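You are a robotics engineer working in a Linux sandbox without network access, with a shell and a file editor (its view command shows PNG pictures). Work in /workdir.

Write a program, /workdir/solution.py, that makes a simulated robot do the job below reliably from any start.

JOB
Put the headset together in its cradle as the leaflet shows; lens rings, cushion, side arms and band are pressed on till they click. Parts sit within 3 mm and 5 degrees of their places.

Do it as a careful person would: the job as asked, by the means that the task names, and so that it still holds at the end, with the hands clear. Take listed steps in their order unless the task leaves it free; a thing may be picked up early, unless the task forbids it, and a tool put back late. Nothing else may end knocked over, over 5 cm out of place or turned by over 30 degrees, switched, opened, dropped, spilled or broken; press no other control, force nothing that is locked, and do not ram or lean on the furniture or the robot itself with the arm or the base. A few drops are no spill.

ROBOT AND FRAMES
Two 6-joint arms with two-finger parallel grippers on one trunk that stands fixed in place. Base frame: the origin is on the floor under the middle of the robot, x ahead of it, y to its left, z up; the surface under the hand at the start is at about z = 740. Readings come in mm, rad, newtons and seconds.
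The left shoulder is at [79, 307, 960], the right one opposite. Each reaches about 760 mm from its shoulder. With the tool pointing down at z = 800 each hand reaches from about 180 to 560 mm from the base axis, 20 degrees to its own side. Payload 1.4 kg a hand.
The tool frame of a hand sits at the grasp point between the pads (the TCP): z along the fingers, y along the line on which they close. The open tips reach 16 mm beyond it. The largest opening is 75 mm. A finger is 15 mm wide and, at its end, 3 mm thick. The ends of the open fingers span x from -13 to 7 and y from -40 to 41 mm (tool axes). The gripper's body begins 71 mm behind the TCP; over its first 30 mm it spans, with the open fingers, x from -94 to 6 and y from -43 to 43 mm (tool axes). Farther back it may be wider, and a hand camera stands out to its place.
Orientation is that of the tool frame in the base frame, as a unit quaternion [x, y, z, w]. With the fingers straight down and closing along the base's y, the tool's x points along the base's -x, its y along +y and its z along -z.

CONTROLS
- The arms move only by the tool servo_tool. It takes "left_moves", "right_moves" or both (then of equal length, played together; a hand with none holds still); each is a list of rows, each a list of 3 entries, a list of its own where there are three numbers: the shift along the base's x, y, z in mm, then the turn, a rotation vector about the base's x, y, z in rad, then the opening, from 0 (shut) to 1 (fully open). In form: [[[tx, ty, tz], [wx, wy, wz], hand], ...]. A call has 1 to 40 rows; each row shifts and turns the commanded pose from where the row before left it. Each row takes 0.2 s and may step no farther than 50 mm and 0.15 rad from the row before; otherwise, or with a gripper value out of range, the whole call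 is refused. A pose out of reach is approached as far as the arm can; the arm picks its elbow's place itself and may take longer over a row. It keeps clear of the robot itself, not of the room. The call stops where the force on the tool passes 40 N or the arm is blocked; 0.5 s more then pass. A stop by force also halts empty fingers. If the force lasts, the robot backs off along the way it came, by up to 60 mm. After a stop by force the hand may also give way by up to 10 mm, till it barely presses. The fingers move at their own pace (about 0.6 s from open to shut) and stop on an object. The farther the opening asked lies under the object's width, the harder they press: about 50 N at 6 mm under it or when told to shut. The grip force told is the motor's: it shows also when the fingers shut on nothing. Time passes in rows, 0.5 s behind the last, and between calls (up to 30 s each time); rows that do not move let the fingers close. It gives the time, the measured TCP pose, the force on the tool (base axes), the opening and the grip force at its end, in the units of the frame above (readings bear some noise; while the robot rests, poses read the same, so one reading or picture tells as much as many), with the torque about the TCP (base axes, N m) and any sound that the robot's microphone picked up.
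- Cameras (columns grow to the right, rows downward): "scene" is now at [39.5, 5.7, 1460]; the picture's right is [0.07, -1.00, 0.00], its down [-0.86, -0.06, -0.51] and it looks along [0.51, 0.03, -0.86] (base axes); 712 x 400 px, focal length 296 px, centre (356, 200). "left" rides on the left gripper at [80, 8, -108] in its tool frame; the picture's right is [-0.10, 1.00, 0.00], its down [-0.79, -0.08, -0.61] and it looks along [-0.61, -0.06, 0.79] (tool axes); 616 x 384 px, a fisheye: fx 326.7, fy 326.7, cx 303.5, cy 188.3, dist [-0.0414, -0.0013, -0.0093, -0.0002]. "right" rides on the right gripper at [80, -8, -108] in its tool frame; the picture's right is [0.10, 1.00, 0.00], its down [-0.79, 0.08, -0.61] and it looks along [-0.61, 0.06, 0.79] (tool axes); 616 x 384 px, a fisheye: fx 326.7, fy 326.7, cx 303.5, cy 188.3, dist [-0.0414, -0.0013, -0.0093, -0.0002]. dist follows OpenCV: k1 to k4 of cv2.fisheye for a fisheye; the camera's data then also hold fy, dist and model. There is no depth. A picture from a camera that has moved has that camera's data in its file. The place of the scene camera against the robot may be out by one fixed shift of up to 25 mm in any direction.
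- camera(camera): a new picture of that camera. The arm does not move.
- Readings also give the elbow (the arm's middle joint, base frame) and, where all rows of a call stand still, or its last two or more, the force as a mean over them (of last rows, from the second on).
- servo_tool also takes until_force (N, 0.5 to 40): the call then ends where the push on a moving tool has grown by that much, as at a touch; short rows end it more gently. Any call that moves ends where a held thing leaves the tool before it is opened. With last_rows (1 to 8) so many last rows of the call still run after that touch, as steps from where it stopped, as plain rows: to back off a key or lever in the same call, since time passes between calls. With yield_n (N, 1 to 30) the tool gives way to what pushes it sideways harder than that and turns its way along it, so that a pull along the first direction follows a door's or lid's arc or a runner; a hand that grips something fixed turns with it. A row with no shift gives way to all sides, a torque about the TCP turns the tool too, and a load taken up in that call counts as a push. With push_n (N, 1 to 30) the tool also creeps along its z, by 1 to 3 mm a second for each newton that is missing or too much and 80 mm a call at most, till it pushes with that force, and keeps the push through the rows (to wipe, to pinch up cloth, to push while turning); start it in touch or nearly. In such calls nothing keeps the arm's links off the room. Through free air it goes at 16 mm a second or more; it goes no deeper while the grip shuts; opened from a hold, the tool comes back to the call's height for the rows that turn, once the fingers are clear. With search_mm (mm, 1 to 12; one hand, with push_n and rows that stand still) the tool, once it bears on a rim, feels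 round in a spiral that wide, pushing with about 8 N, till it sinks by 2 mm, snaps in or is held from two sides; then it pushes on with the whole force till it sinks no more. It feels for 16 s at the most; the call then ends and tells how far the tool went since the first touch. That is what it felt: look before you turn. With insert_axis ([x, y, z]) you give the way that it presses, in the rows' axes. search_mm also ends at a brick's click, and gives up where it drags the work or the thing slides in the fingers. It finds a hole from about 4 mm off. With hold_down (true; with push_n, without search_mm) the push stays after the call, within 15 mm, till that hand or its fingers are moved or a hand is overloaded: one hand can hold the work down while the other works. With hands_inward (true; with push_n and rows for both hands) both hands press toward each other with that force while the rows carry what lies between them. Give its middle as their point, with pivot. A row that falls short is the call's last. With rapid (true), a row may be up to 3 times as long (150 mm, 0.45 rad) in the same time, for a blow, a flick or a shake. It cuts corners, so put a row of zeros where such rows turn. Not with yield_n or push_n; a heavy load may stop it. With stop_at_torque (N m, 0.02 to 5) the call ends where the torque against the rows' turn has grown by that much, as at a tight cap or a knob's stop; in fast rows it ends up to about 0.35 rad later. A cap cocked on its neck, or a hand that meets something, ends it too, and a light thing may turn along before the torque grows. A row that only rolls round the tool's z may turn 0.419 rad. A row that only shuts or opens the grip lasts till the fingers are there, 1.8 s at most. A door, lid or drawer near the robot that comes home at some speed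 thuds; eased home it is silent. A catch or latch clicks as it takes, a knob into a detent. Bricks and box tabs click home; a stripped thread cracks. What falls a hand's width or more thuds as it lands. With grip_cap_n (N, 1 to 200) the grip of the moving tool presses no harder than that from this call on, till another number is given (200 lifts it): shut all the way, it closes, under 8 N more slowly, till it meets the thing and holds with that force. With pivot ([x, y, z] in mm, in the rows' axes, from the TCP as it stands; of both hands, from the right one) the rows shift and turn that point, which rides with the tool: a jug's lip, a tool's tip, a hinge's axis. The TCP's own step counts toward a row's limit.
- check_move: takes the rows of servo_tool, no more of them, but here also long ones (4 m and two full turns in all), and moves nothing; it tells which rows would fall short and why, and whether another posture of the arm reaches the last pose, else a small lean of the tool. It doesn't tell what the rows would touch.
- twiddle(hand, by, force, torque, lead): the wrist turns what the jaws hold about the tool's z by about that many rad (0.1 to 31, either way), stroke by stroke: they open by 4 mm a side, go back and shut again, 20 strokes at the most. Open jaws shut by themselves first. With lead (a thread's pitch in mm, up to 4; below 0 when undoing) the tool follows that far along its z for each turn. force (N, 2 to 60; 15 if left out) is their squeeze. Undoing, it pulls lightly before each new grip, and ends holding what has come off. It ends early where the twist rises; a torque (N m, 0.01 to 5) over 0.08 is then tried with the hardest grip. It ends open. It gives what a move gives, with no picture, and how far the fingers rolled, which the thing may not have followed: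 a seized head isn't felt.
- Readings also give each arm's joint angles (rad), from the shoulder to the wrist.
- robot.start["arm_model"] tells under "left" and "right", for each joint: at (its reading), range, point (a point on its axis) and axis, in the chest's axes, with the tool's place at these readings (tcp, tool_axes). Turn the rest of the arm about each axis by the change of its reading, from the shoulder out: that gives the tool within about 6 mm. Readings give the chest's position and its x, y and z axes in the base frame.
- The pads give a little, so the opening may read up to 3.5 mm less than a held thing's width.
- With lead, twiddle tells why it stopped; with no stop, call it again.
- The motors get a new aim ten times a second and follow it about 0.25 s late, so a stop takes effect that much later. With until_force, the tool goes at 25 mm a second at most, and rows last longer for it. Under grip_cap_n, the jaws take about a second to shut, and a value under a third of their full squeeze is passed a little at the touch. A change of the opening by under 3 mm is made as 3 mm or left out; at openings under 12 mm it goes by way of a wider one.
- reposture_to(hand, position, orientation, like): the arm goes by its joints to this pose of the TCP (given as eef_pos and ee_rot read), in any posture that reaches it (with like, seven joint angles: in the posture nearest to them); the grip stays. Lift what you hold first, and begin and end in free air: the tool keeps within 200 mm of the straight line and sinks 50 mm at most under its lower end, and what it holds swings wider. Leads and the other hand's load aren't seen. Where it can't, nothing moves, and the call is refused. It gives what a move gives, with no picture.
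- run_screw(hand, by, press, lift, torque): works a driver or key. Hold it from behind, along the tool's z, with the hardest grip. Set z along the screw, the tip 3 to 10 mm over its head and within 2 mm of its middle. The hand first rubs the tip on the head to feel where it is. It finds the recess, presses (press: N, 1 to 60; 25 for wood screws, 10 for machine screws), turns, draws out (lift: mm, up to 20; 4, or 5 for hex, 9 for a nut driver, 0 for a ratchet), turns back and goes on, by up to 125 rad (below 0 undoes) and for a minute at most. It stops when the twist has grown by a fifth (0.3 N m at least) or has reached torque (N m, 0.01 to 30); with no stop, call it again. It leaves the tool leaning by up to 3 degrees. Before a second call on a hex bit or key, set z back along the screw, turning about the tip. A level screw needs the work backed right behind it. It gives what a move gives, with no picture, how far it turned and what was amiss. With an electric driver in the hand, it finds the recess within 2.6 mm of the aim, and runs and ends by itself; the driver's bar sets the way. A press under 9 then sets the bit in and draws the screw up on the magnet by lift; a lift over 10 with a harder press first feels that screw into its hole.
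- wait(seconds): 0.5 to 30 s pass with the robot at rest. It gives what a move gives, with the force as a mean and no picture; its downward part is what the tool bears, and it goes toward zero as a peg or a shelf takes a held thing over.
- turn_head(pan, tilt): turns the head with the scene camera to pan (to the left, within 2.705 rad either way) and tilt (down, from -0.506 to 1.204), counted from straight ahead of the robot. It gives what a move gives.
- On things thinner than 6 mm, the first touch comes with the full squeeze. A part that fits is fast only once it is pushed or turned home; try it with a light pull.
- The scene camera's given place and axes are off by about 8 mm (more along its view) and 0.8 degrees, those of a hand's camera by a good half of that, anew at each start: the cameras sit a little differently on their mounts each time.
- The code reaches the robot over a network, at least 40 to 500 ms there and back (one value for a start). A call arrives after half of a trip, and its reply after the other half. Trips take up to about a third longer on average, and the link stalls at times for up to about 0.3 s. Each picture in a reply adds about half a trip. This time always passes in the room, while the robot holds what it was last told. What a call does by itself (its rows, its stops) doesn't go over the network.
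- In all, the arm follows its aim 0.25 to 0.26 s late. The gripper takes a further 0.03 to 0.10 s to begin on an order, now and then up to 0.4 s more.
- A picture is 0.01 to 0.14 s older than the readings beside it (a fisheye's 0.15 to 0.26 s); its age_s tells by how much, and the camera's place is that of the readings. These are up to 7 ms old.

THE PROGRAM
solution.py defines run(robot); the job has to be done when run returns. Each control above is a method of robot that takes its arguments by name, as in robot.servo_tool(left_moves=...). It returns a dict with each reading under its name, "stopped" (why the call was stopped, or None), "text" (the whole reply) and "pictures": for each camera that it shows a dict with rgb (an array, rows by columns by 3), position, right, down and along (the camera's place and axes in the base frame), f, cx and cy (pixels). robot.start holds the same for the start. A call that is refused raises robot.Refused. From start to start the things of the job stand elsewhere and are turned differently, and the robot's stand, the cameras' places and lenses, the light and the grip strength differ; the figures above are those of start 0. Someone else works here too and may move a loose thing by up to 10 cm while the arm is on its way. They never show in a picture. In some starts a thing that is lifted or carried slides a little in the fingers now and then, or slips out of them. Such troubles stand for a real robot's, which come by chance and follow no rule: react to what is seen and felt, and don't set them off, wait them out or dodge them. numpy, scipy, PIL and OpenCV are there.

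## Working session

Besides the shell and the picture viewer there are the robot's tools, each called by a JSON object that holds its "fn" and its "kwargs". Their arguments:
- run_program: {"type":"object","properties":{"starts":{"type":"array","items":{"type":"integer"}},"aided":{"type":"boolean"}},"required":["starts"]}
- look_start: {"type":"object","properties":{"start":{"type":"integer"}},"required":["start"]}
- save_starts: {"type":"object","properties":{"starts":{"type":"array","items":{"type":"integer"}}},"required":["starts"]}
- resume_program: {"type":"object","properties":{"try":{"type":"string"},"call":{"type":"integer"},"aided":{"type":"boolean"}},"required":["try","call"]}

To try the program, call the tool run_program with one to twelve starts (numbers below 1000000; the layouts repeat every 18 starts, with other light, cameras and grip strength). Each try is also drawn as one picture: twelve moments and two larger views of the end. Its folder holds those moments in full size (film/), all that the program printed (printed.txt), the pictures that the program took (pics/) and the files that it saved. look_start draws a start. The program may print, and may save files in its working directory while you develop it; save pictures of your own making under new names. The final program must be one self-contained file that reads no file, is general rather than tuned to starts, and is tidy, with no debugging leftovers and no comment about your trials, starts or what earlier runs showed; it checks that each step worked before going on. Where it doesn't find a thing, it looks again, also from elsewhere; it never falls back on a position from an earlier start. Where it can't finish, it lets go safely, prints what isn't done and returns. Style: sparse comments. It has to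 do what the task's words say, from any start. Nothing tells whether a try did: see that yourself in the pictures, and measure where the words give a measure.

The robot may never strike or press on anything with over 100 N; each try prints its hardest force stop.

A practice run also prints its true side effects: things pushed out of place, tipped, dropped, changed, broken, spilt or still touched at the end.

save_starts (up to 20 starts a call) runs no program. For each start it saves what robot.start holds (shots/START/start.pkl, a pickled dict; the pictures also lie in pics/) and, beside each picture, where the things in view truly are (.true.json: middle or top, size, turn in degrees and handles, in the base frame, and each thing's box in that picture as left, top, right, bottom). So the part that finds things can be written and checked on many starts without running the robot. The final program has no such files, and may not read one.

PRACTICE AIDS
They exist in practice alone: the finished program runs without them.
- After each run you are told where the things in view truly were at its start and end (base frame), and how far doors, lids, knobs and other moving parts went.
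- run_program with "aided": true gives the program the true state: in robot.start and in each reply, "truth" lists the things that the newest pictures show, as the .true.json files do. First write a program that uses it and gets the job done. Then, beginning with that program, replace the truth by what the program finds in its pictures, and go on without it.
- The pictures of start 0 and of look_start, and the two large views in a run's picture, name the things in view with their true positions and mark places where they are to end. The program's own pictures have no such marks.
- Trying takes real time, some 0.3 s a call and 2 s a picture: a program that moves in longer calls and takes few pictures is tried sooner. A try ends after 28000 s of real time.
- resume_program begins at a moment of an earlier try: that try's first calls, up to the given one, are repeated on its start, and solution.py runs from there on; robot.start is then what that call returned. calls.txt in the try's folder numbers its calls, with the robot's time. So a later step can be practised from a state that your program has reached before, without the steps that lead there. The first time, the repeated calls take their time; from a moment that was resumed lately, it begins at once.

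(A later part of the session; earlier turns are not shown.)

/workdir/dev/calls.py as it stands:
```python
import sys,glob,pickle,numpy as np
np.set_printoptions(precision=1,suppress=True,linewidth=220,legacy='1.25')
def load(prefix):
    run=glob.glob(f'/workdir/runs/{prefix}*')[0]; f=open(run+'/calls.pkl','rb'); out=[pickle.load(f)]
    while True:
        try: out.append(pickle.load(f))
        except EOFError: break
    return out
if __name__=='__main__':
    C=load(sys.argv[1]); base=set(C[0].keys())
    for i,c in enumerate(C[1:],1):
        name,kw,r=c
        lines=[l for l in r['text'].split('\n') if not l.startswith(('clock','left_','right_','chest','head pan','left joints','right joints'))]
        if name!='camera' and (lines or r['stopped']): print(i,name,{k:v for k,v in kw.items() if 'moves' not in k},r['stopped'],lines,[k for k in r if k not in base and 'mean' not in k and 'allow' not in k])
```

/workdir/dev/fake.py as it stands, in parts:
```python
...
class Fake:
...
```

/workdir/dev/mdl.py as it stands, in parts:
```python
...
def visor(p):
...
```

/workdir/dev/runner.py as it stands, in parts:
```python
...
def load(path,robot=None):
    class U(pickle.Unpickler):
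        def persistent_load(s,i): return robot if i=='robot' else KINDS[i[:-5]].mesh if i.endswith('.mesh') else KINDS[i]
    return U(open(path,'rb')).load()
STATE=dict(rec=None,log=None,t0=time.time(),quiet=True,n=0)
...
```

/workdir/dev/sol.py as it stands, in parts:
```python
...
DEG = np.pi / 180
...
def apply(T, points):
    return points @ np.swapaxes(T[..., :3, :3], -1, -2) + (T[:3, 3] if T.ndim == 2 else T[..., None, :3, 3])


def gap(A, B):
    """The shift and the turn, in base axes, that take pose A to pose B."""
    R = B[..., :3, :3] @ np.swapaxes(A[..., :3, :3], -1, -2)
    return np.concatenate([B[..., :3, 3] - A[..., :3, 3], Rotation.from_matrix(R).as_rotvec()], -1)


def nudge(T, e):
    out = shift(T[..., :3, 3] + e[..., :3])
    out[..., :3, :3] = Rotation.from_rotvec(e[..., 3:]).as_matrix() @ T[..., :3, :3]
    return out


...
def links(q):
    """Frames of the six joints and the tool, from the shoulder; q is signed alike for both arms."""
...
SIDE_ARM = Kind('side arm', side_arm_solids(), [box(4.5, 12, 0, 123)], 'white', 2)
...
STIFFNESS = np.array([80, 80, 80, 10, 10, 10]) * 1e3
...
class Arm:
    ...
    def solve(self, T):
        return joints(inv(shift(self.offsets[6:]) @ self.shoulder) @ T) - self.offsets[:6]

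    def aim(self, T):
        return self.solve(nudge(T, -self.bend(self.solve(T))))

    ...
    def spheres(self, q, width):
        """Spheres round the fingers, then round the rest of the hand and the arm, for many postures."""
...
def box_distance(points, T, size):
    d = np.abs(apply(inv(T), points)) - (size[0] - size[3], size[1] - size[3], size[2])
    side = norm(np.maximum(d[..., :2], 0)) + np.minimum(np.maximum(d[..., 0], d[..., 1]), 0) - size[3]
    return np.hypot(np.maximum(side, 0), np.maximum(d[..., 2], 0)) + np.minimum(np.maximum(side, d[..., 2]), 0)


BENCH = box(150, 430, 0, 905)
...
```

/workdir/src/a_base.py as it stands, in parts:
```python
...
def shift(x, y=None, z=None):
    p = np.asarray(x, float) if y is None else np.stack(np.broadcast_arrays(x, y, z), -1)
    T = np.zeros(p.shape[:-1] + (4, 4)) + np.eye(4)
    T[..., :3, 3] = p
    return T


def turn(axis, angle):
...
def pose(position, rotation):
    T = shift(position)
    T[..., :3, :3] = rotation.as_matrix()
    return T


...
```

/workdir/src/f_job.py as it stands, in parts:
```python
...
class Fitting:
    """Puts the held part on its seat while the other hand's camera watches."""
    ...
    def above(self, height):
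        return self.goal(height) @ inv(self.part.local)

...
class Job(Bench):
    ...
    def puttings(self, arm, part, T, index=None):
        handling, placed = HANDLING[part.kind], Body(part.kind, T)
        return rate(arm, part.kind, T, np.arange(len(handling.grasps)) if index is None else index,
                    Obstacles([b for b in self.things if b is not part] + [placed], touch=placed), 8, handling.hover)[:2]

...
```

View /workdir/pics/s.png

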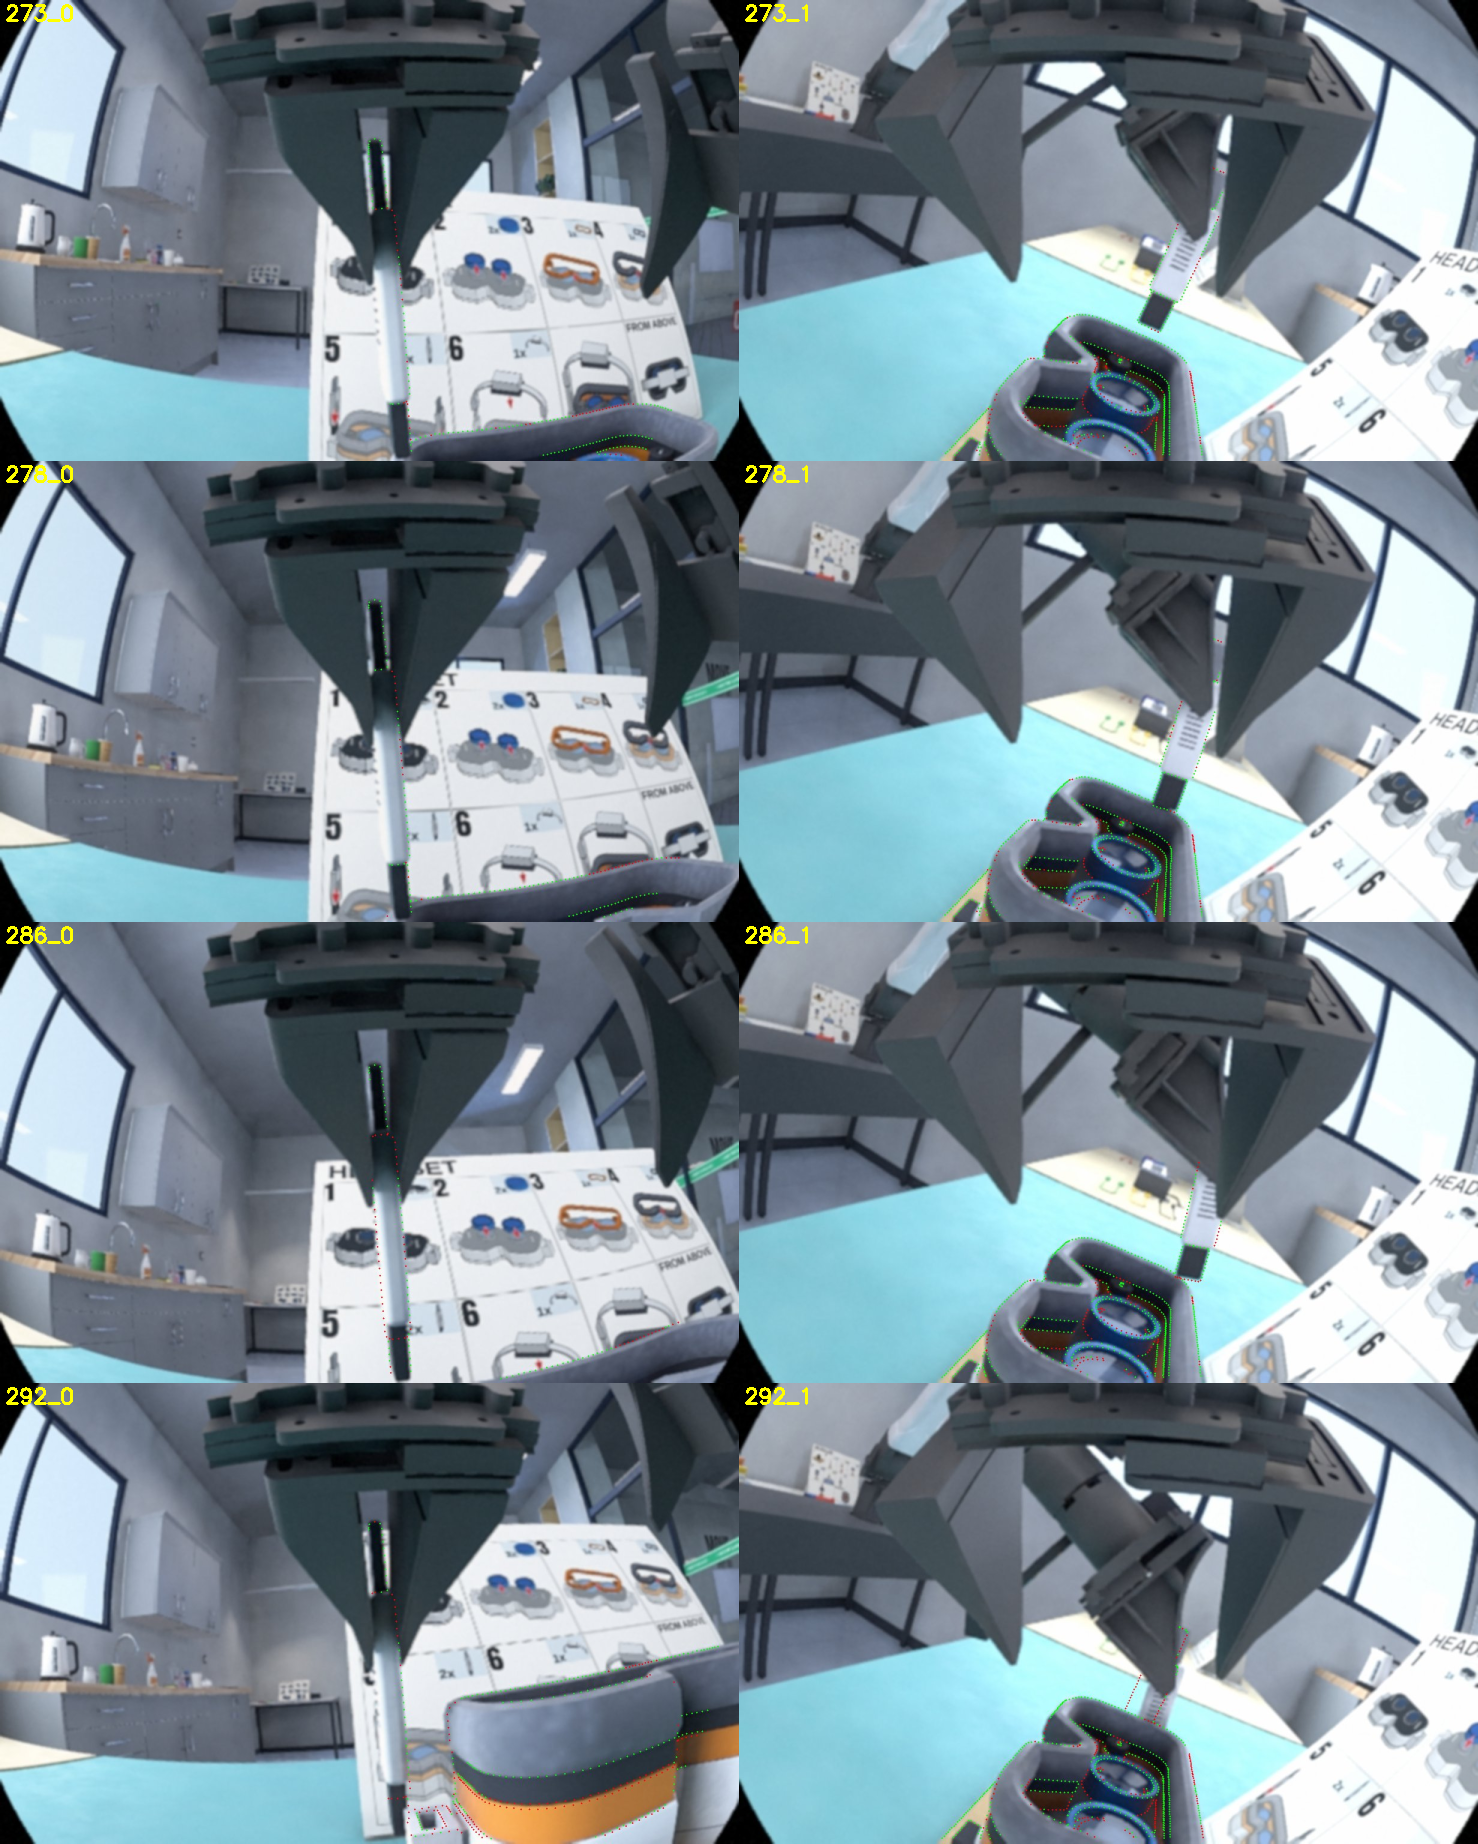

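```bash
cd /workdir && cat > dev/near.py <<'E'
import sys,glob; sys.path.insert(0,'/workdir/dev')
import runner; from sol import *
run=glob.glob(f'/workdir/runs/{sys.argv[1]}')[0]
for n in sys.argv[2:]:
    b,name,a,k=runner.load(f'{run}/st/{int(n):03d}.pkl')
    print('==',n)
    for t in b.things:
        if t.parent is None or t.kind is SIDE_ARM: print('  ',t.kind.name,t.pose[:3,3],np.degrees(np.arctan2(t.pose[1,0],t.pose[0,0])).round())
    for arm in b.arms:
        print(arm.name,'q',arm.q.round(2).tolist(),'tool',arm.tool.pose[:3,3],'z',arm.tool.pose[:3,2].round(2).tolist(),'x',arm.tool.pose[:3,0].round(2).tolist(),'force',arm.reply[arm.name+'_contact_force'],arm.reply[arm.name+'_wrist_torque'],'elbow',arm.reply[arm.name+'_elbow'])
        c,r=arm.spheres(arm.q[None],arm.width)
        print('   wrist',c[0,-4],'low',(c[0,:,2]-r).min())
        for t in b.things:
            if t is arm.held: continue
            d=np.min([box_distance(c[0],t.pose@T,s)-r for T,s in t.kind.boxes],0)
            if d.min()<60: print('    ',t.kind.name,d.min().round(),'sphere',d.argmin()-100)
        print('    bench',(box_distance(c[0],*BENCH)-r).min().round())
E
python3 dev/near.py 020_start8 273 278 286; ls runs/020_start8 runs/020_start8/film; cat src/a_base.py
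```

```text
== 273
   cradle [524.4  36.5 740. ] -89.0
   leaflet [743.8 -41.8 740. ] -87.0
   band [ 489.9 -379.8  744.3] 173.0
   slotted block [ 396.9 -183.8  740.1] 165.0
   side arm [ 418.5 -189.8  746.2] 164.0
   side arm [529.6 119.  840. ] -90.0
   band rest [ 544.4 -376.   740. ] 161.0
left q [-0.44, 0.44, 1.83, -0.1, 0.32, 0.34] tool [527.4 127.7 922. ] z [0.85, -0.06, -0.53] x [-0.53, -0.1, -0.84] force [-3.4, 1.8, -0.1] [0.04, 0.06, -0.03] elbow [180.0, 244.2, 1199.0]
   wrist [ 354.7  165.2 1087. ] low 882.5769593332544
    bench 107.0
right q [0.35, 0.6, 1.52, 0.4, 0.75, 1.2] tool [500.8 -22.4 900.3] z [0.16, 0.75, -0.64] x [0.29, -0.65, -0.7] force [-2.9, -1.2, -0.1] [-0.08, 0.06, -0.01] elbow [219.0, -242.1, 1176.9]
   wrist [ 422.8 -134.8 1098.5] low 872.8775870517769
     cushion 40.0 sphere -90
    bench 97.0
== 278
   cradle [524.4  36.5 740. ] -89.0
   leaflet [743.8 -41.8 740. ] -87.0
   band [ 489.9 -379.8  744.3] 173.0
   slotted block [ 396.9 -183.8  740.1] 165.0
   side arm [ 418.5 -189.8  746.2] 164.0
   side arm [545.8 111.3 832.5] -90.0
   band rest [ 544.4 -376.   740. ] 161.0
left q [-0.48, 0.48, 1.9, -0.31, 0.43, 0.32] tool [531.5 118.2 913. ] z [0.9, -0.01, -0.43] x [-0.43, -0.09, -0.9] force [-2.1, -0.3, 9.1] [0.0, 0.25, -0.03] elbow [186.1, 234.1, 1194.0]
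   wrist [ 343.7  152.6 1057.5] low 856.2807706282586
    bench 105.0
right q [0.35, 0.6, 1.52, 0.4, 0.75, 1.2] tool [500.7 -21.8 900.3] z [0.16, 0.76, -0.63] x [0.29, -0.65, -0.7] force [-2.9, -1.2, -0.1] [-0.08, 0.06, -0.01] elbow [219.0, -242.1, 1176.9]
   wrist [ 422.6 -134.9 1098.4] low 872.8449266054498
     cushion 39.0 sphere -90
    bench 97.0
== 286
   cradle [524.4  36.5 740. ] -89.0
   leaflet [743.8 -41.8 740. ] -87.0
   band [ 489.9 -379.8  744.3] 173.0
   slotted block [ 396.9 -183.8  740.1] 165.0
   side arm [ 418.5 -189.8  746.2] 164.0
   side arm [572.3 105.2 842.6] -89.0
   band rest [ 544.4 -376.   740. ] 161.0
left q [-0.52, 0.55, 1.9, -0.49, 0.53, 0.25] tool [546.7 108.2 920.5] z [0.95, 0.04, -0.3] x [-0.3, -0.07, -0.95] force [-0.2, -0.5, 0.0] [-0.08, -0.06, 0.01] elbow [197.0, 222.1, 1185.9]
   wrist [ 343.1  139.  1037.1] low 843.6344049662816
     cushion 52.0 sphere 20
    bench 101.0
right q [0.35, 0.6, 1.52, 0.4, 0.75, 1.2] tool [500.7 -21.7 900.4] z [0.16, 0.76, -0.63] x [0.29, -0.65, -0.7] force [-2.9, -1.2, -0.1] [-0.08, 0.06, -0.01] elbow [219.0, -242.1, 1176.9]
   wrist [ 422.5 -135.  1098.3] low 872.8192377859713
     cushion 40.0 sphere -90
    bench 97.0
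runs/020_start8:
calls.pkl
calls.txt
ck
film
film.png
notes.txt
ov
pics
printed.txt
sol_used.py
solution.py
st

runs/020_start8/film:
00_0s.png
01_77s.png
02_137s.png
03_281s.png
04_556s.png
05_847s.png
06_1003s.png
07_1170s.png
08_1298s.png
09_1417s.png
10_1507s.png
11_1588s.png
"""Puts the headset together in its cradle: lens rings, spacer, cushion, side arms, band."""
import re
from collections import defaultdict, namedtuple
from itertools import chain, product

import cv2
import numpy as np
from scipy.linalg import block_diag
from scipy.spatial.transform import Rotation

TABLE = 740.0
UP = np.array([0, 0, 1.])
DEG = np.pi / 180
SCALE = np.repeat([1, 100], 3)


class Trouble(Exception):
    pass


class Dropped(Trouble):
    pass


def note(*args):
    pass


# ---------------------------------------------------------------- poses

def unit(v):
    return v / np.maximum(np.linalg.norm(v, axis=-1, keepdims=True), 1e-12)


def norm(v):
    return np.linalg.norm(v, axis=-1)


def shift(x, y=None, z=None):
    p = np.asarray(x, float) if y is None else np.stack(np.broadcast_arrays(x, y, z), -1)
    T = np.zeros(p.shape[:-1] + (4, 4)) + np.eye(4)
    T[..., :3, 3] = p
    return T


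def turn(axis, angle):
    i, j = {'x': (1, 2), 'y': (2, 0), 'z': (0, 1)}[axis]
    T = np.zeros(np.shape(angle) + (4, 4)) + np.eye(4)
    T[..., i, i] = T[..., j, j] = np.cos(angle)
    T[..., j, i] = np.sin(angle)
    T[..., i, j] = -np.sin(angle)
    return T


def pose(position, rotation):
    T = shift(position)
    T[..., :3, :3] = rotation.as_matrix()
    return T


def inv(T):
    return np.linalg.inv(T)


def apply(T, points):
    return points @ np.swapaxes(T[..., :3, :3], -1, -2) + (T[:3, 3] if T.ndim == 2 else T[..., None, :3, 3])


def gap(A, B):
    """The shift and the turn, in base axes, that take pose A to pose B."""
    R = B[..., :3, :3] @ np.swapaxes(A[..., :3, :3], -1, -2)
    return np.concatenate([B[..., :3, 3] - A[..., :3, 3], Rotation.from_matrix(R).as_rotvec()], -1)


def nudge(T, e):
    out = shift(T[..., :3, 3] + e[..., :3])
    out[..., :3, :3] = Rotation.from_rotvec(e[..., 3:]).as_matrix() @ T[..., :3, :3]
    return out


def turned(covariance, T):
    R = block_diag(T[:3, :3], T[:3, :3])
    return R @ covariance @ R.T


def spread(mm, degrees, T=np.eye(4)):
    """Covariance of a pose, from its deviations along and about the axes of T."""
    return turned(np.diag(np.r_[np.broadcast_to(mm, 3), np.broadcast_to(degrees, 3) * DEG] ** 2), T)


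# ---------------------------------------------------------------- kinematics

UPPER, FORE, KINK, JUT, DROP = 264.0, 252.2, 0.2402, 20.0, 73.8
TOOL = turn('y', np.pi) @ shift(44.4, 0, 166.5)
LOW = np.array([-1.7, -1.536, KINK, -1.536, -1.536, -2.059])
HIGH = np.array([1.7, 2.059, 3.05, 1.536, 1.536, 2.059])


def links(q):
    """Frames of the six joints and the tool, from the shoulder; q is signed alike for both arms."""
    frames = [turn('z', q[..., 0])]
    for reach, axis, angle in [(shift(JUT, 0, 0), 'y', q[..., 1]), (shift(0, 0, UPPER), 'y', q[..., 2] - KINK),
                               (shift(0, 0, FORE), 'y', q[..., 3] + KINK - np.pi),
                               (shift(0, 0, -DROP), 'x', q[..., 4]), (np.eye(4), 'z', q[..., 5])]:
        frames.append(frames[-1] @ reach @ turn(axis, angle))
    return frames + [frames[-1] @ TOOL]


def joints(T):
    """Inverse of links; out of reach, the elbow angle comes out under its limit."""
    W = T @ inv(TOOL)
    az = np.arctan2(W[..., 1, 3], W[..., 0, 3])
    W = turn('z', -az) @ W
    pitch = np.arctan2(W[..., 0, 2], W[..., 2, 2])
    x, z = W[..., 0, 3] + DROP * np.sin(pitch) - JUT, W[..., 2, 3] + DROP * np.cos(pitch)
    c = (x * x + z * z - UPPER ** 2 - FORE ** 2) / (2 * UPPER * FORE)
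    bend = np.arccos(np.clip(c, -1, 1))
    lift = np.arctan2(x, z) - np.arctan2(FORE * np.sin(bend), UPPER + FORE * np.cos(bend))
    return np.stack([az, lift, bend + KINK - np.maximum(c - 1, 0), np.pi + pitch - lift - bend - KINK,
                     -np.arcsin(np.clip(W[..., 1, 2], -1, 1)), np.arctan2(W[..., 1, 0], W[..., 1, 1])], -1)


def jacobian(q):
    frames = links(q)
    columns = []
    for F, k in zip(frames, (2, 1, 1, 1, 0, 2)):
        axis = F[..., :3, k]
        columns.append(np.concatenate([np.cross(axis, frames[-1][..., :3, 3] - F[..., :3, 3]), axis], -1))
    return np.stack(columns, -1)
```

```bash
cd /workdir && cat > dev/t1.py <<'E'
import sys,glob; sys.path.insert(0,'/workdir/dev')
import runner; from sol import *
run=glob.glob(f'/workdir/runs/{sys.argv[1]}')[0]
job=runner.load(f'{run}/ck/{int(sys.argv[2]):03d}.pkl')
plan=job.x; f=Fitting(job,plan); arm=plan.arm
print('sag',arm.sag*1000,'cmd-q',(arm.command-arm.q)*1000)
goal=arm.aim(f.above(f.handling.hover))
b,name,a,k=runner.load(f'{run}/st/{int(sys.argv[3]):03d}.pkl')
A=b.arms[job.arms.index(arm)]
print('goal',goal.round(3).tolist(),'q-goal',(A.q-goal)*1000,'cmd-goal',(A.command-goal)*1000,'sag',A.sag*1000)
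print(gap(f.goal(),A.held.pose)/[1,1,1,DEG,DEG,DEG])
E
python3 dev/t1.py 020_start8 269 273; W=220 ./nv 020_start8 255 'find|lifted|checkpoint|study' | head -24
```

```text
sag [ 12.6  48.2 -73.5 -57.8 -59.8  38.4] cmd-q [ 12.3  31.3 -83.8 -50.3 -58.2  38.6]
goal [-0.478, 0.425, 1.88, -0.138, 0.419, 0.273] q-goal [  39.9   16.9  -50.6   42.  -100.1   71. ] cmd-goal [ 15.6  59.2 -81.5 -64.8 -53.8  44.4] sag [ -3.4  41.4 -53.5 -74.6 -39.8  18.4]
[  7.2 -11.3  70.2  -6.1   1.9  -0.4]
[257] refound slotted block [0.2 -1.1 3.6]
[257] side arm left 3.47 26 0 direct
[260] close 0.96 123.84
[260] settle [3.5 -2.8 -1.2] [5.4 19 -30.7 -58.1 -25.2 6.1]
[261] settle [1.1 -3.6 -1.7] [8.9 31.1 -44.1 -58.9 -43.8 16.5]
[262] settle [1.9 -2.7 -0.8] [11.1 40.2 -57.8 -58.9 -54.9 22 ]
[263] settle [-0.3 -6.5 -4.7] [12.3 47.4 -68.8 -53 -59.2 28.1]
[264] settle [1.4 -1.3 -0.4] [12.6 49.4 -69.8 -58.3 -59.3 34.1]
[265] settle [-1 0.5 -1.9] [12.6 51 -70.9 -56.7 -59.3 36.9]
[266] settle [-0.8 0.4 -1.9] [12.6 53 -71.8 -55.6 -60.9 38 ]
[267] settle [1.8 -0.7 1.8] [12.6 52.1 -71.9 -58.1 -59.8 38.4]
[267] at grasp [-1.7 0.6 -1.8 0.2 0.4 -0.2] [2.0, -1.4, -0.2]
[268] width 8.20 8.80 [-1.4 0.4 -1.2 0.2 0.4 -0.2]
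[270] lookouts 19 [3 2 4 0] [4 4.6 4.7 4.9]
[271] watching [284.8 -14.3 149.5]
[273] seen [9 -14 71.5 -6.6 1.8 -2.7] 0.74/61 0.83/93 blur 1.18 [-2 -0.8 2 1.8 -0 0.7]
[274] settle [-19.5 21.4 -31.5] [-9.6 52.7 -35.8 -72.3 -19.8 0.2]
[275] settle [-21.8 19.9 -32.1] [-13.8 62.9 -20.9 -60.3 -0.5 -13.2]
[276] settle [-23.7 18.9 -31.9] [-15.9 71 -7.6 -40.8 12 -23 ]
[278] seen [22.8 -19.9 64.2 -4.8 -5.4 -0.6] 0.76/49 0.87/81 blur 1.29 [0 -0 0 0.7 -0.1 0.3]
[278] settle [-22.8 19.9 -35.8] [-15.9 71 -7.6 -40.8 12 -23 ]
[279] settle [-24.4 19.1 -34.4] [-15.9 81.9 -1.3 -20.8 20.6 -29.4]
[280] settle [-26.1 19.6 -34.1] [-15.9 90 7 -0.8 25.1 -33.7]
[281] settle [-27.2 17.9 -32.7] [-14.5 95.3 17.7 19.2 26.1 -37.2]
```

```bash
cd /workdir && cat > dev/sagdata.py <<'E'
import sys,glob,pickle; sys.path.insert(0,'/workdir/dev')
import runner; from sol import *
out={}
for run in sorted(glob.glob('/workdir/runs/020_*')):
    rows=[]
    for f in sorted(glob.glob(run+'/st/*.pkl')):
        b,name,a,k=runner.load(f)
        for i,arm in enumerate(b.arms):
            if arm in a[1] and k.get('loaded') is not arm:
                rows.append(np.r_[int(f[-7:-4]),i,arm.held is not None,arm.q,arm.command-arm.q,arm.sag])
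    out[run.split('/')[-1]]=np.array(rows); print(run,len(rows),flush=True)
pickle.dump(out,open('/workdir/dev/sag.pkl','wb'))
E
time python3 dev/sagdata.py
```

```text
/workdir/runs/020_start0 121
/workdir/runs/020_start10 87
/workdir/runs/020_start11 67
/workdir/runs/020_start12 61
/workdir/runs/020_start13 171
/workdir/runs/020_start14 110
/workdir/runs/020_start15 63
/workdir/runs/020_start16 81
/workdir/runs/020_start17 67
/workdir/runs/020_start3 63
/workdir/runs/020_start8 134
/workdir/runs/020_start9 67
real	0m5.951s
user	0m3.539s
sys	0m1.981s
```

```bash
cd /workdir && cat > dev/sagfit.py <<'E'
import sys,pickle; sys.path.insert(0,'/workdir/dev')
from sol import *
np.set_printoptions(precision=1,suppress=True,linewidth=200)
D=pickle.load(open('/workdir/dev/sag.pkl','rb'))
def feats(q):
    F=links(q); axes=[f[...,:3,k] for f,k in zip(F,(2,1,1,1,0,2))]
    def tq(p,n): return np.stack([np.cross(axes[j],p-F[j][...,:3,3])[...,2]*(j<n) for j in range(6)],-1)
    pts=[(apply(F[6],np.array([[x,y,z]],float))[:,0],6) for x,y,z in ((0,0,0),(100,0,0),(0,100,0),(0,0,-100))]+[(F[3][...,:3,3],3),(F[2][...,:3,3],2),(F[4][...,:3,3],4)]
    return np.stack([tq(p,n) for p,n in pts],-1)/STIFFNESS[:,None]*1000
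for run,R in D.items():
  for i in (0,1):
    r=R[(R[:,1]==i)]; _,k=np.unique(r[:,3:9].round(2),axis=0,return_index=True); r=r[k]
    q,y=r[:,3:9],r[:,9:15]*1000
    X=feats(q); w=np.ones(y.shape)
    X=np.concatenate([X,np.broadcast_to(np.eye(6),(len(q),6,6))],-1)
    for it in range(8):
        c=np.linalg.solve((X*w[...,None]).reshape(-1,13).T@X.reshape(-1,13)+0.5*np.eye(13),(X*w[...,None]).reshape(-1,13).T@y.ravel())
        e=y-X@c; w=1/(1+(e/15)**2)
    print(run[4:],i,len(r),'raw',np.median(np.abs(y),0),'res',np.median(np.abs(e),0),'c',c)
E
python3 dev/sagfit.py
```

```text
start0 0 25 raw [ 3.1 12.3  7.2  8.   5.8  5. ] res [2.6 4.2 5.9 7.  3.  3.4] c [ 1.9 -0.2 -0.3 -0.3  0.9 -9.6 -0.9 -0.5 -1.4 -1.8  5.2 -0.9 -3. ]
start0 1 35 raw [ 3.6 14.   6.9  8.2  5.5  6. ] res [3.5 4.5 8.3 6.4 4.7 4.9] c [ 0.3 -0.1  0.4  0.1 -1.4  0.2  0.1  0.1 10.2 -8.2 -0.5 -0.1  6. ]
start10 0 31 raw [ 4.  11.   7.   5.5  4.4  3.6] res [4.1 4.4 6.4 4.8 3.4 3.6] c [ 0.5 -0.   0.3 -0.2  0.4 -4.3 -0.5 -0.8  3.4 -2.4  2.1 -1.2  1.4]
start10 1 23 raw [ 3.6 12.4 10.  13.5  7.3  5.1] res [2.9 8.8 9.1 8.4 3.  5.4] c [  1.4   0.8  -0.7  -0.8  -0.6  -4.2  -1.9   3.7 -10.6  -4.4  -0.9   1.9  -9.9]
start11 0 26 raw [4.8 8.1 6.1 8.2 5.5 4.3] res [4.4 5.4 4.8 3.1 4.3 3. ] c [ 1.6 -0.1 -0.  -0.4 -1.4  0.1 -0.9 -1.8 -1.5  0.7 -5.3  2.2  2.5]
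start11 1 20 raw [ 2.  12.6 13.1  7.9  5.1  3.3] res [2.5 3.2 7.  4.8 3.7 2.5] c [  0.3   0.2   0.1  -0.2   2.5 -11.5  -0.4   1.    1.8  -7.   -0.8   2.8   2.7]
start12 0 26 raw [ 2.5 10.2  8.6  4.6  6.2  4.1] res [2.  3.5 7.  4.3 3.3 3.5] c [ 1.2 -0.3  0.1 -0.4  1.7 -2.6 -0.8  0.7 10.2 -0.9  2.2 -0.2  1.5]
start12 1 16 raw [3.2 9.2 8.9 5.8 5.6 4.7] res [2.1 3.  7.  4.7 2.3 4.4] c [ 0.7 -0.3  0.4  0.1 -1.2  0.5  0.2  2.7  7.2  2.5  2.9 -1.5  1.9]
start13 0 48 raw [ 3.  15.5 12.  22.2  7.5  5.2] res [ 3.1 13.4  9.6 17.   6.5  4.7] c [ 1.2 -0.6  0.2  1.  -3.4  3.5  1.6 -0.2 16.8 -7.2  5.8 -3.9 -2.2]
start13 1 47 raw [ 5.6 17.1 17.9 32.7 16.2  7.9] res [ 5.2 16.  16.1 24.  11.   7.6] c [  3.4  -0.9  -0.2   0.2  -6.6   8.7  -0.    0.7   7.  -15.2  18.4   0.9   0.3]
start14 0 39 raw [ 4.4 12.8  9.6 11.1  8.4  6.2] res [ 4.  10.2 10.5 14.6  8.2  5.6] c [  8.5  -1.5   1.2  -6.3   8.8   2.7 -11.8   1.1  10.4  -5.5   8.5  -0.9   5.1]
start14 1 36 raw [ 6.  15.3 28.5 43.1 12.6  5.7] res [ 8.2 10.7 39.1 33.  11.6  6.5] c [ 2.1 -2.5  1.   0.1 -0.8 -9.2  0.8 -2.9 -9.4 -8.  28.2  1.8  4.5]
start15 0 28 raw [ 2.9 11.6 10.4  5.7  4.2  4.7] res [2.5 5.7 8.6 5.4 2.1 4.6] c [ 1.6 -0.1 -0.2 -1.1  3.7 -6.6 -2.2 -1.4  3.7 -0.1  0.8  1.3  0.6]
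start15 1 16 raw [ 3.1 14.  12.3  5.6  5.2  3.3] res [3.1 2.1 3.8 7.6 5.7 3.9] c [ 1.1 -0.2  0.  -0.1  1.3 -8.9 -0.3  0.2  5.5 -3.7  3.4  0.1  0.6]
start16 0 30 raw [2.2 8.9 6.8 6.5 6.2 7.5] res [2.6 4.3 8.4 5.5 3.7 5.8] c [ 1.3  0.  -0.1 -1.   0.8 -0.4 -2.   0.7  0.4 -6.6 -3.2  1.6 -3.3]
start16 1 24 raw [ 1.9 10.5  9.2  4.   8.3  4.2] res [2.1 7.  9.2 6.3 3.  4.1] c [ 0.8  0.  -0.1  0.2 -1.3 -1.   0.1  0.7  2.1 -1.1  5.3 -0.4  1.3]
start17 0 23 raw [ 4.2 10.7  7.4  9.   4.8  3.1] res [2.2 3.5 7.5 2.8 4.2 2.3] c [ 1.5  0.   0.1 -0.9  1.5 -3.3 -1.9 -3.   4.2  3.3 -6.7  1.1  1.8]
start17 1 21 raw [ 3.3 12.   7.1  8.3  7.3  5. ] res [2.1 6.7 9.8 6.7 3.5 5.6] c [ 1.4 -0.1  0.1 -0.2  1.7 -5.7 -0.5  1.2 10.9  3.2  8.9 -1.2  0.7]
start3 0 26 raw [4.5 9.1 4.7 6.6 4.  2.5] res [4.2 4.2 4.5 5.  3.  2.7] c [ 1.2 -0.1  0.1 -0.9  1.9 -3.  -1.7 -0.9  3.   2.5 -4.3  0.2 -1.2]
start3 1 17 raw [ 2.9 10.7  7.1  7.3  7.1  4.3] res [2.9 4.7 6.7 4.9 2.9 4. ] c [ 1.7 -0.1 -0.9  0.2 -1.6  0.4  0.   1.   5.1  0.2  3.1  0.8 -2.7]
start8 0 39 raw [ 6.7 13.8 13.6 13.5  9.6  9.6] res [ 4.4  9.5 10.6 14.1 10.6  7.1] c [ 2.7 -1.2 -0.5 -0.9  2.2 -2.6 -1.5 -3.6  7.1 -3.8 -4.   6.7  3.4]
start8 1 48 raw [ 6.  17.7 19.2 29.7 36.4 11.1] res [ 6.  17.9 16.1 15.  11.9 15.7] c [  9.9  -5.    0.7  -5.2   7.8   0.6  -8.6  -0.4   7.  -12.6  18.5 -10.2  10.7]
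start9 0 24 raw [2.5 9.4 4.5 4.7 5.9 4. ] res [2.6 5.  4.4 4.3 3.3 4. ] c [ 1.  -0.1  0.  -0.5  1.2 -2.9 -1.  -0.1  3.2  1.8 -2.5  0.3  1. ]
start9 1 20 raw [ 3.3 12.9  8.7  3.3  5.3  3.4] res [3.4 3.4 5.7 5.9 2.9 3.7] c [ 1.7  0.  -0.4 -0.3  0.7 -7.2 -0.9 -0.2 -0.5 -3.9  8.7  0.3 -2.6]
```

```bash
cd /workdir && cat > dev/t2.py <<'E'
import sys; sys.path.insert(0,'/workdir/dev')
from calls import load
from sol import *
C=load(sys.argv[1]); side=sys.argv[2]; a,b=int(sys.argv[3]),int(sys.argv[4])
def P(r): return pose(r[side+'_eef_pos'],Rotation.from_quat(r[side+'_ee_rot']))
T=P(C[0])
for i,(name,kw,r) in enumerate(C[1:],1):
    if side+'_moves' not in kw: continue
    for t,w,h in kw[side+'_moves']: T=nudge(T,np.r_[t,w])
    e=gap(P(r),T)/[1,1,1,DEG,DEG,DEG]
    if a<=i<=b: print(i,len(kw[side+'_moves']),e,np.array(r[side+'_eef_pos']),r[side+'_contact_force'],r[side+'_width'],(r['stopped'] or '')[:70], 'reach' if 'out of reach' in r['text'] else '')
    if r['stopped'] or 'out of reach' in r['text']: T=P(r)
E
python3 dev/t2.py 020_start8 left 108 200
```

```text
108 1 [-0.8 -2.2 -0.8 -0.   0.2  0. ] [507.4  62.3 812. ] [2.4, -0.9, 0.3] 13.8  
109 6 [ 3.1 -3.9 10.3 -0.8 -1.2  0. ] [506.4  62.5 845.1] [-0.2, 0.0, -1.6] 13.8  
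113 16 [ 2.8  2.9  5.4  0.4 -0.7  0.7] [541.7 448.9 832.9] [1.2, -0.2, 0.0] 75.0  
115 14 [-0.9 -3.1 -6.1  0.2  0.5  0.2] [580.3 413.8 815.6] [1.6, 0.0, 0.6] 23.7  
116 1 [-0.8 -3.1 -5.9  0.2  0.5  0.2] [580.2 413.8 815.4] [-0.6, 0.2, 0.7] 23.7  
118 1 [ 0.2 -2.5 -4.9  0.5  0.8 -0.2] [578.  412.7 815.3] [-3.6, 0.6, -0.4] 23.7  
119 6 [-2.8 -2.5 -8.4 -0.3  0.7  0.3] [577.9 412.6 769.4] [-0.7, 0.4, 1.9] 23.7  
120 1 [-2.3 -3.5 -8.5 -0.2  0.8  0. ] [576.9 413.3 763.1] [0.5, -0.5, 1.5] 23.7  
121 1 [-3.4 -3.8 -8.8 -0.4  1.  -0. ] [578.  413.6 763.4] [-1.4, 0.3, 1.8] 10.6  
122 7 [ 6.5 -1.5 13.4  0.2 -1.7  0. ] [575.1 412.9 788.9] [-0.5, 0.6, -1.6] 10.6  
123 19 [ 3.7 -7.4 -0.1 -0.7 -0.6 -0.7] [515.3  41.  854.4] [-2.4, 1.7, 0.8] 10.6  
127 3 [ 2.7 -2.2 -3.8  0.  -0.  -0.2] [517.1  37.8 848. ] [-1.4, -0.2, 0.8] 10.2  
128 1 [ 0.4 -0.7 -6.5  0.5  0.4  0.2] [514.   39.8 845.2] [1.5, -1.4, 0.9] 10.2  
131 1 [ 3.2 -0.3 -4.9  0.  -0.   0.3] [516.2  39.5 842.4] [-1.2, 1.4, -0.1] 10.2  
132 1 [ 2.8 -1.2 -0.5 -0.1 -0.3  0.2] [518.2  40.4 842.8] [-4.2, 1.9, 0.3] 10.2  
133 6 [-0.1 -0.2 -8.8  0.3  0.6  0.1] [516.4  40.  833. ] [-0.2, -0.2, 0.9] 10.2  
134 14 [-0.7  0.7 -6.1  0.4  0.4  0.3] [517.   39.1 830.3] [-1.6, -0.1, 1.3] 10.2  
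137 30 [-0.2  0.7 -4.2  0.4  0.1 -0.1] [516.6  39.3 830.8] [-0.1, -0.8, 1.0] 10.1  
138 32 [-0.6 -0.4 -4.1  0.6  0.2 -0. ] [517.   40.4 830.7] [1.8, -0.7, 2.6] 10.1  
139 36 [-1.5  1.6 -3.5  0.7  0.9 -0.1] [517.9  38.4 830.1] [-1.7, 0.8, 4.2] 10.1 stopped in row 12 (left hand): the arm was blocked; the commanded pose 
140 1 [ 1.7 -1.1  0.8 -0.4 -0.5  0.1] [516.2  39.5 829.3] [-1.6, 1.3, 1.0] 18.1  
141 9 [ 13.2 -10.2  24.9  -2.8  -4.2  -0. ] [505.3  47.2 863.2] [-1.7, 0.5, -1.8] 18.1  
144 27 [  8.2 -11.1  15.2   3.7  -0.7  -0.1] [ 105.6  507.  1028.1] [0.5, 1.8, 1.5] 18.1  
158 31 [ 13.5 -12.6  13.2  -3.3   1.4  -2.8] [ 510.4  145.4 1002.1] [-2.6, -0.3, -0.4] 74.9  
178 11 [ 10.2 -11.6   5.7  -3.7  -1.4  -1.6] [494.1  78.3 885.6] [1.2, 0.3, 1.4] 74.9  
180 9 [ 12.2 -11.1   8.9  -2.1  -2.9   0.2] [510.   40.1 878.9] [-1.9, 2.4, 0.5] 23.2  
181 1 [ 12.2 -11.    9.   -2.1  -3.1   0.2] [510.   40.  878.8] [-2.6, 2.5, -0.2] 23.2  
183 1 [ 12.9 -11.2  17.1  -2.4  -4.4  -0.2] [511.5  39.5 876.7] [3.6, -1.2, -0.4] 23.2  
184 1 [ 13.3 -11.1  18.9  -2.2  -4.5  -0.3] [513.1  39.6 876.6] [0.4, 0.9, -0.7] 23.2  
185 6 [ 11.1 -10.7   5.9  -2.   -2.9  -0.2] [516.   40.9 835.3] [-2.6, 1.4, 1.3] 23.2  
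186 1 [ 10.9 -10.8   6.4  -2.1  -3.1  -0.9] [515.6  39.  828.7] [0.1, -0.3, 0.8] 23.2  
187 1 [10.3 -9.7  6.3 -2.1 -2.6  0.6] [516.2  37.9 828.8] [-0.1, 1.4, 1.1] 12.3  
188 1 [ 10.2 -10.    7.3  -2.2  -2.8   0.1] [516.3  38.2 827.8] [-1.8, 0.6, 0.6] 23.4  
189 7 [ 14.6 -11.2  23.5  -2.8  -4.4  -0. ] [514.6  39.6 877.2] [-1.5, 0.7, -2.1] 23.4  
190 30 [ 10.9 -10.5  11.3   4.4  -0.6  -0.1] [ 107.3  514.2 1033.7] [0.8, 2.1, 1.0] 23.4  
```

```bash
cd /workdir && ls shots; cat dev/tplan.py; python3 - <<'E'
import json,glob
for d in sorted(glob.glob('shots/*'),key=lambda s:int(s.split('/')[1])):
    f=glob.glob(d+'/pics/*scene*.true.json')
    t=json.load(open(f[0]))
    if d.endswith('/0'): print(str(t)[:600])
    L=t if isinstance(t,list) else t.get('things',t)
    print(d,[(x.get('name'),x.get('middle') or x.get('top'),x.get('turn')) for x in L if 'cradle' in x.get('name','')])
E
```

```text
0
1
10
11
12
13
14
15
16
17
18
19
2
20
21
22
23
24
25
26
27
28
29
3
30
31
32
33
34
35
4
5
6
7
8
9
import sys; sys.path.insert(0,'/workdir/dev')
from fake import *
STATE['log']=open('/dev/null','w')
for n in map(int,sys.argv[1:]):
    JOB.clear(); job=Job(Fake(n)); job.things,job.cradle,job.visor=load(f'/workdir/dev/job{n}.pkl'); line=f'{n}'; t=time.time()
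    for kind,seats in STEPS:
        while job.free(seats):
            parts=[b for b in job.things if b.kind is kind and b not in job.seats]
            p,seat=job.choose(parts,job.free(seats))
            if not p.arm: line+=f' |{kind.name[:4]} NONE'; break
            line+=f' |{kind.name[:4]} {p.arm.name[0]}{p.cost:.1f}'+(f' skew{p.skew/DEG:.0f}' if p.skew else '')
            p.part.parent,p.part.local=p.base,p.place
            if p.final: job.seats[p.part]=p.place
            else: line+=f' via {p.base and p.base.kind.name} {p.place[:2,3]}'
            if len(line)>400: break
    print(line,f'{time.time()-t:.0f}s',flush=True)
{'time_s': 0.0, 'things': [{'name': 'spacer frame', 'centre': [436.0, 202.0, 746.0], 'size': [162.0, 90.0, 12.0], 'yaw': 10.0, 'tilt': 0, 'foot_top_z': [740.0, 752.0], 'box': [283, 181, 317, 234]}, {'name': 'lens ring', 'centre': [386.0, -210.0, 747.0], 'size': [47.0, 47.0, 15.0], 'yaw': 65.0, 'tilt': 0, 'foot_top_z': [740.0, 755.0], 'box': [440, 222, 459, 241]}, {'name': 'side arm', 'centre': [475.0, -214.0, 807.0], 'size': [9.0, 24.0, 123.0], 'yaw': 24.0, 'tilt': 0, 'foot_top_z': [746.0, 869.0], 'box': [446, 177, 463, 202]}, {'name': 'lens ring', 'centre': [607.0, -246.0, 747.0], 'size': [47
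shots/0 []
shots/1 []
shots/2 []
shots/3 []
shots/4 []
shots/5 []
shots/6 []
shots/7 []
shots/8 []
shots/9 []
shots/10 []
shots/11 []
shots/12 []
shots/13 []
shots/14 []
shots/15 []
shots/16 []
shots/17 []
shots/18 []
shots/19 []
shots/20 []
shots/21 []
shots/22 []
shots/23 []
shots/24 []
shots/25 []
shots/26 []
shots/27 []
shots/28 []
shots/29 []
shots/30 []
shots/31 []
shots/32 []
shots/33 []
shots/34 []
shots/35 []
```

```bash
cd /workdir && python3 - <<'E'
import json,glob
for n in range(18):
  out=[]
  for d in (n,n+18):
    t=json.load(open(glob.glob(f'shots/{d}/pics/*scene*.true.json')[0]))
    out+=[(x['centre'][:2],x['yaw']) for x in t['things'] if 'visor' in x['name'] or 'head' in x['name']]
  print(n,out, sorted(set(x['name'] for x in t['things'])) if n==0 else '')
E
cat > dev/t3.py <<'E'
import sys; sys.path.insert(0,'/workdir/dev')
from fake import *
STATE['log']=open('/dev/null','w')
job=Job(Fake(13)); things,job.cradle,job.visor=load('/workdir/dev/job13.pkl')
cush=[b for b in things if b.kind is CUSHION][0]
job.things=[job.cradle,job.visor,cush]
H=HANDLING[CUSHION]
for x in (500,550,580,600,615,630):
  for y in (-40,0,40):
    job.cradle.pose=shift(x,y,740)@turn('z',-np.pi/2)
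    line=f'{x} {y}'
    for arm in job.arms:
        c=job.puttings(arm,cush,job.visor.pose@shift(0,0,67))[0][:32]
        line+=' '+arm.name+' '+' '.join(f'{i}:{v:.1f}' for i,v in enumerate(c) if np.isfinite(v) and i%8<5)
    print(line)
E
python3 dev/t3.py
```

```text
0 [([500.0, -30.0], -90.0), ([500.0, -30.0], -90.0)] ['battery band', 'face cushion', 'headset visor', 'lens ring', 'side arm', 'slotted block', 'spacer frame']
1 [([500.0, -30.0], -90.0), ([500.0, -30.0], -90.0)] 
2 [([500.0, 20.0], -90.0), ([500.0, 20.0], -90.0)] 
3 [([500.0, 70.0], -90.0), ([500.0, 70.0], -90.0)] 
4 [([500.0, 70.0], -90.0), ([500.0, 70.0], -90.0)] 
5 [([500.0, 120.0], -90.0), ([500.0, 120.0], -90.0)] 
6 [([500.0, 20.0], -90.0), ([500.0, 20.0], -90.0)] 
7 [([500.0, 120.0], -90.0), ([500.0, 120.0], -90.0)] 
8 [([550.0, 20.0], -90.0), ([550.0, 20.0], -90.0)] 
9 [([500.0, 170.0], -90.0), ([500.0, 170.0], -90.0)] 
10 [([550.0, 120.0], -90.0), ([550.0, 120.0], -90.0)] 
11 [([500.0, 170.0], -90.0), ([500.0, 170.0], -90.0)] 
12 [([500.0, 70.0], -90.0)] 
13 [] 
14 [] 
15 [([500.0, 170.0], -90.0), ([500.0, 170.0], -90.0)] 
16 [([500.0, 70.0], -90.0), ([500.0, 70.0], -90.0)] 
17 [([500.0, 70.0], -90.0), ([500.0, 70.0], -90.0)] 
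500 -40 left 2:1.8 3:1.2 4:1.0 right 0:3.3 1:2.4 2:2.0 3:1.7 4:1.6 8:3.5 24:1.8 25:1.2 26:1.0 27:0.9 28:0.8
500 0 left 1:1.7 2:1.2 3:1.0 4:0.8 28:4.8 right 4:4.7 24:5.3 25:1.7 26:1.2 27:1.0 28:0.8
500 40 left 0:1.8 1:1.2 2:1.0 3:0.9 4:0.8 16:3.6 24:3.3 25:2.4 26:2.0 27:1.7 28:1.6 right 26:1.8 27:1.2 28:1.0
550 -40 left 3:3.3 4:1.5 right 25:4.8 26:1.7 27:1.2 28:1.0
550 0 left 2:3.6 3:1.6 4:1.1 right 26:3.6 27:1.6 28:1.1
550 40 left 1:4.9 2:1.7 3:1.2 4:1.0 right 27:3.2 28:1.5
580 -40 left 4:3.7 right 27:1.9 28:1.2
580 0 left 3:4.5 4:1.7 right 27:4.4 28:1.7
580 40 left 3:1.9 4:1.2 right 28:3.7
600 -40 left  right 27:4.4 28:1.7
600 0 left 4:3.1 right 28:3.1
600 40 left 3:4.5 4:1.7 right 
615 -40 left  right 28:2.6
615 0 left  right 
615 40 left 4:2.6 right 
630 -40 left  right 
630 0 left  right 
630 40 left  right 
```

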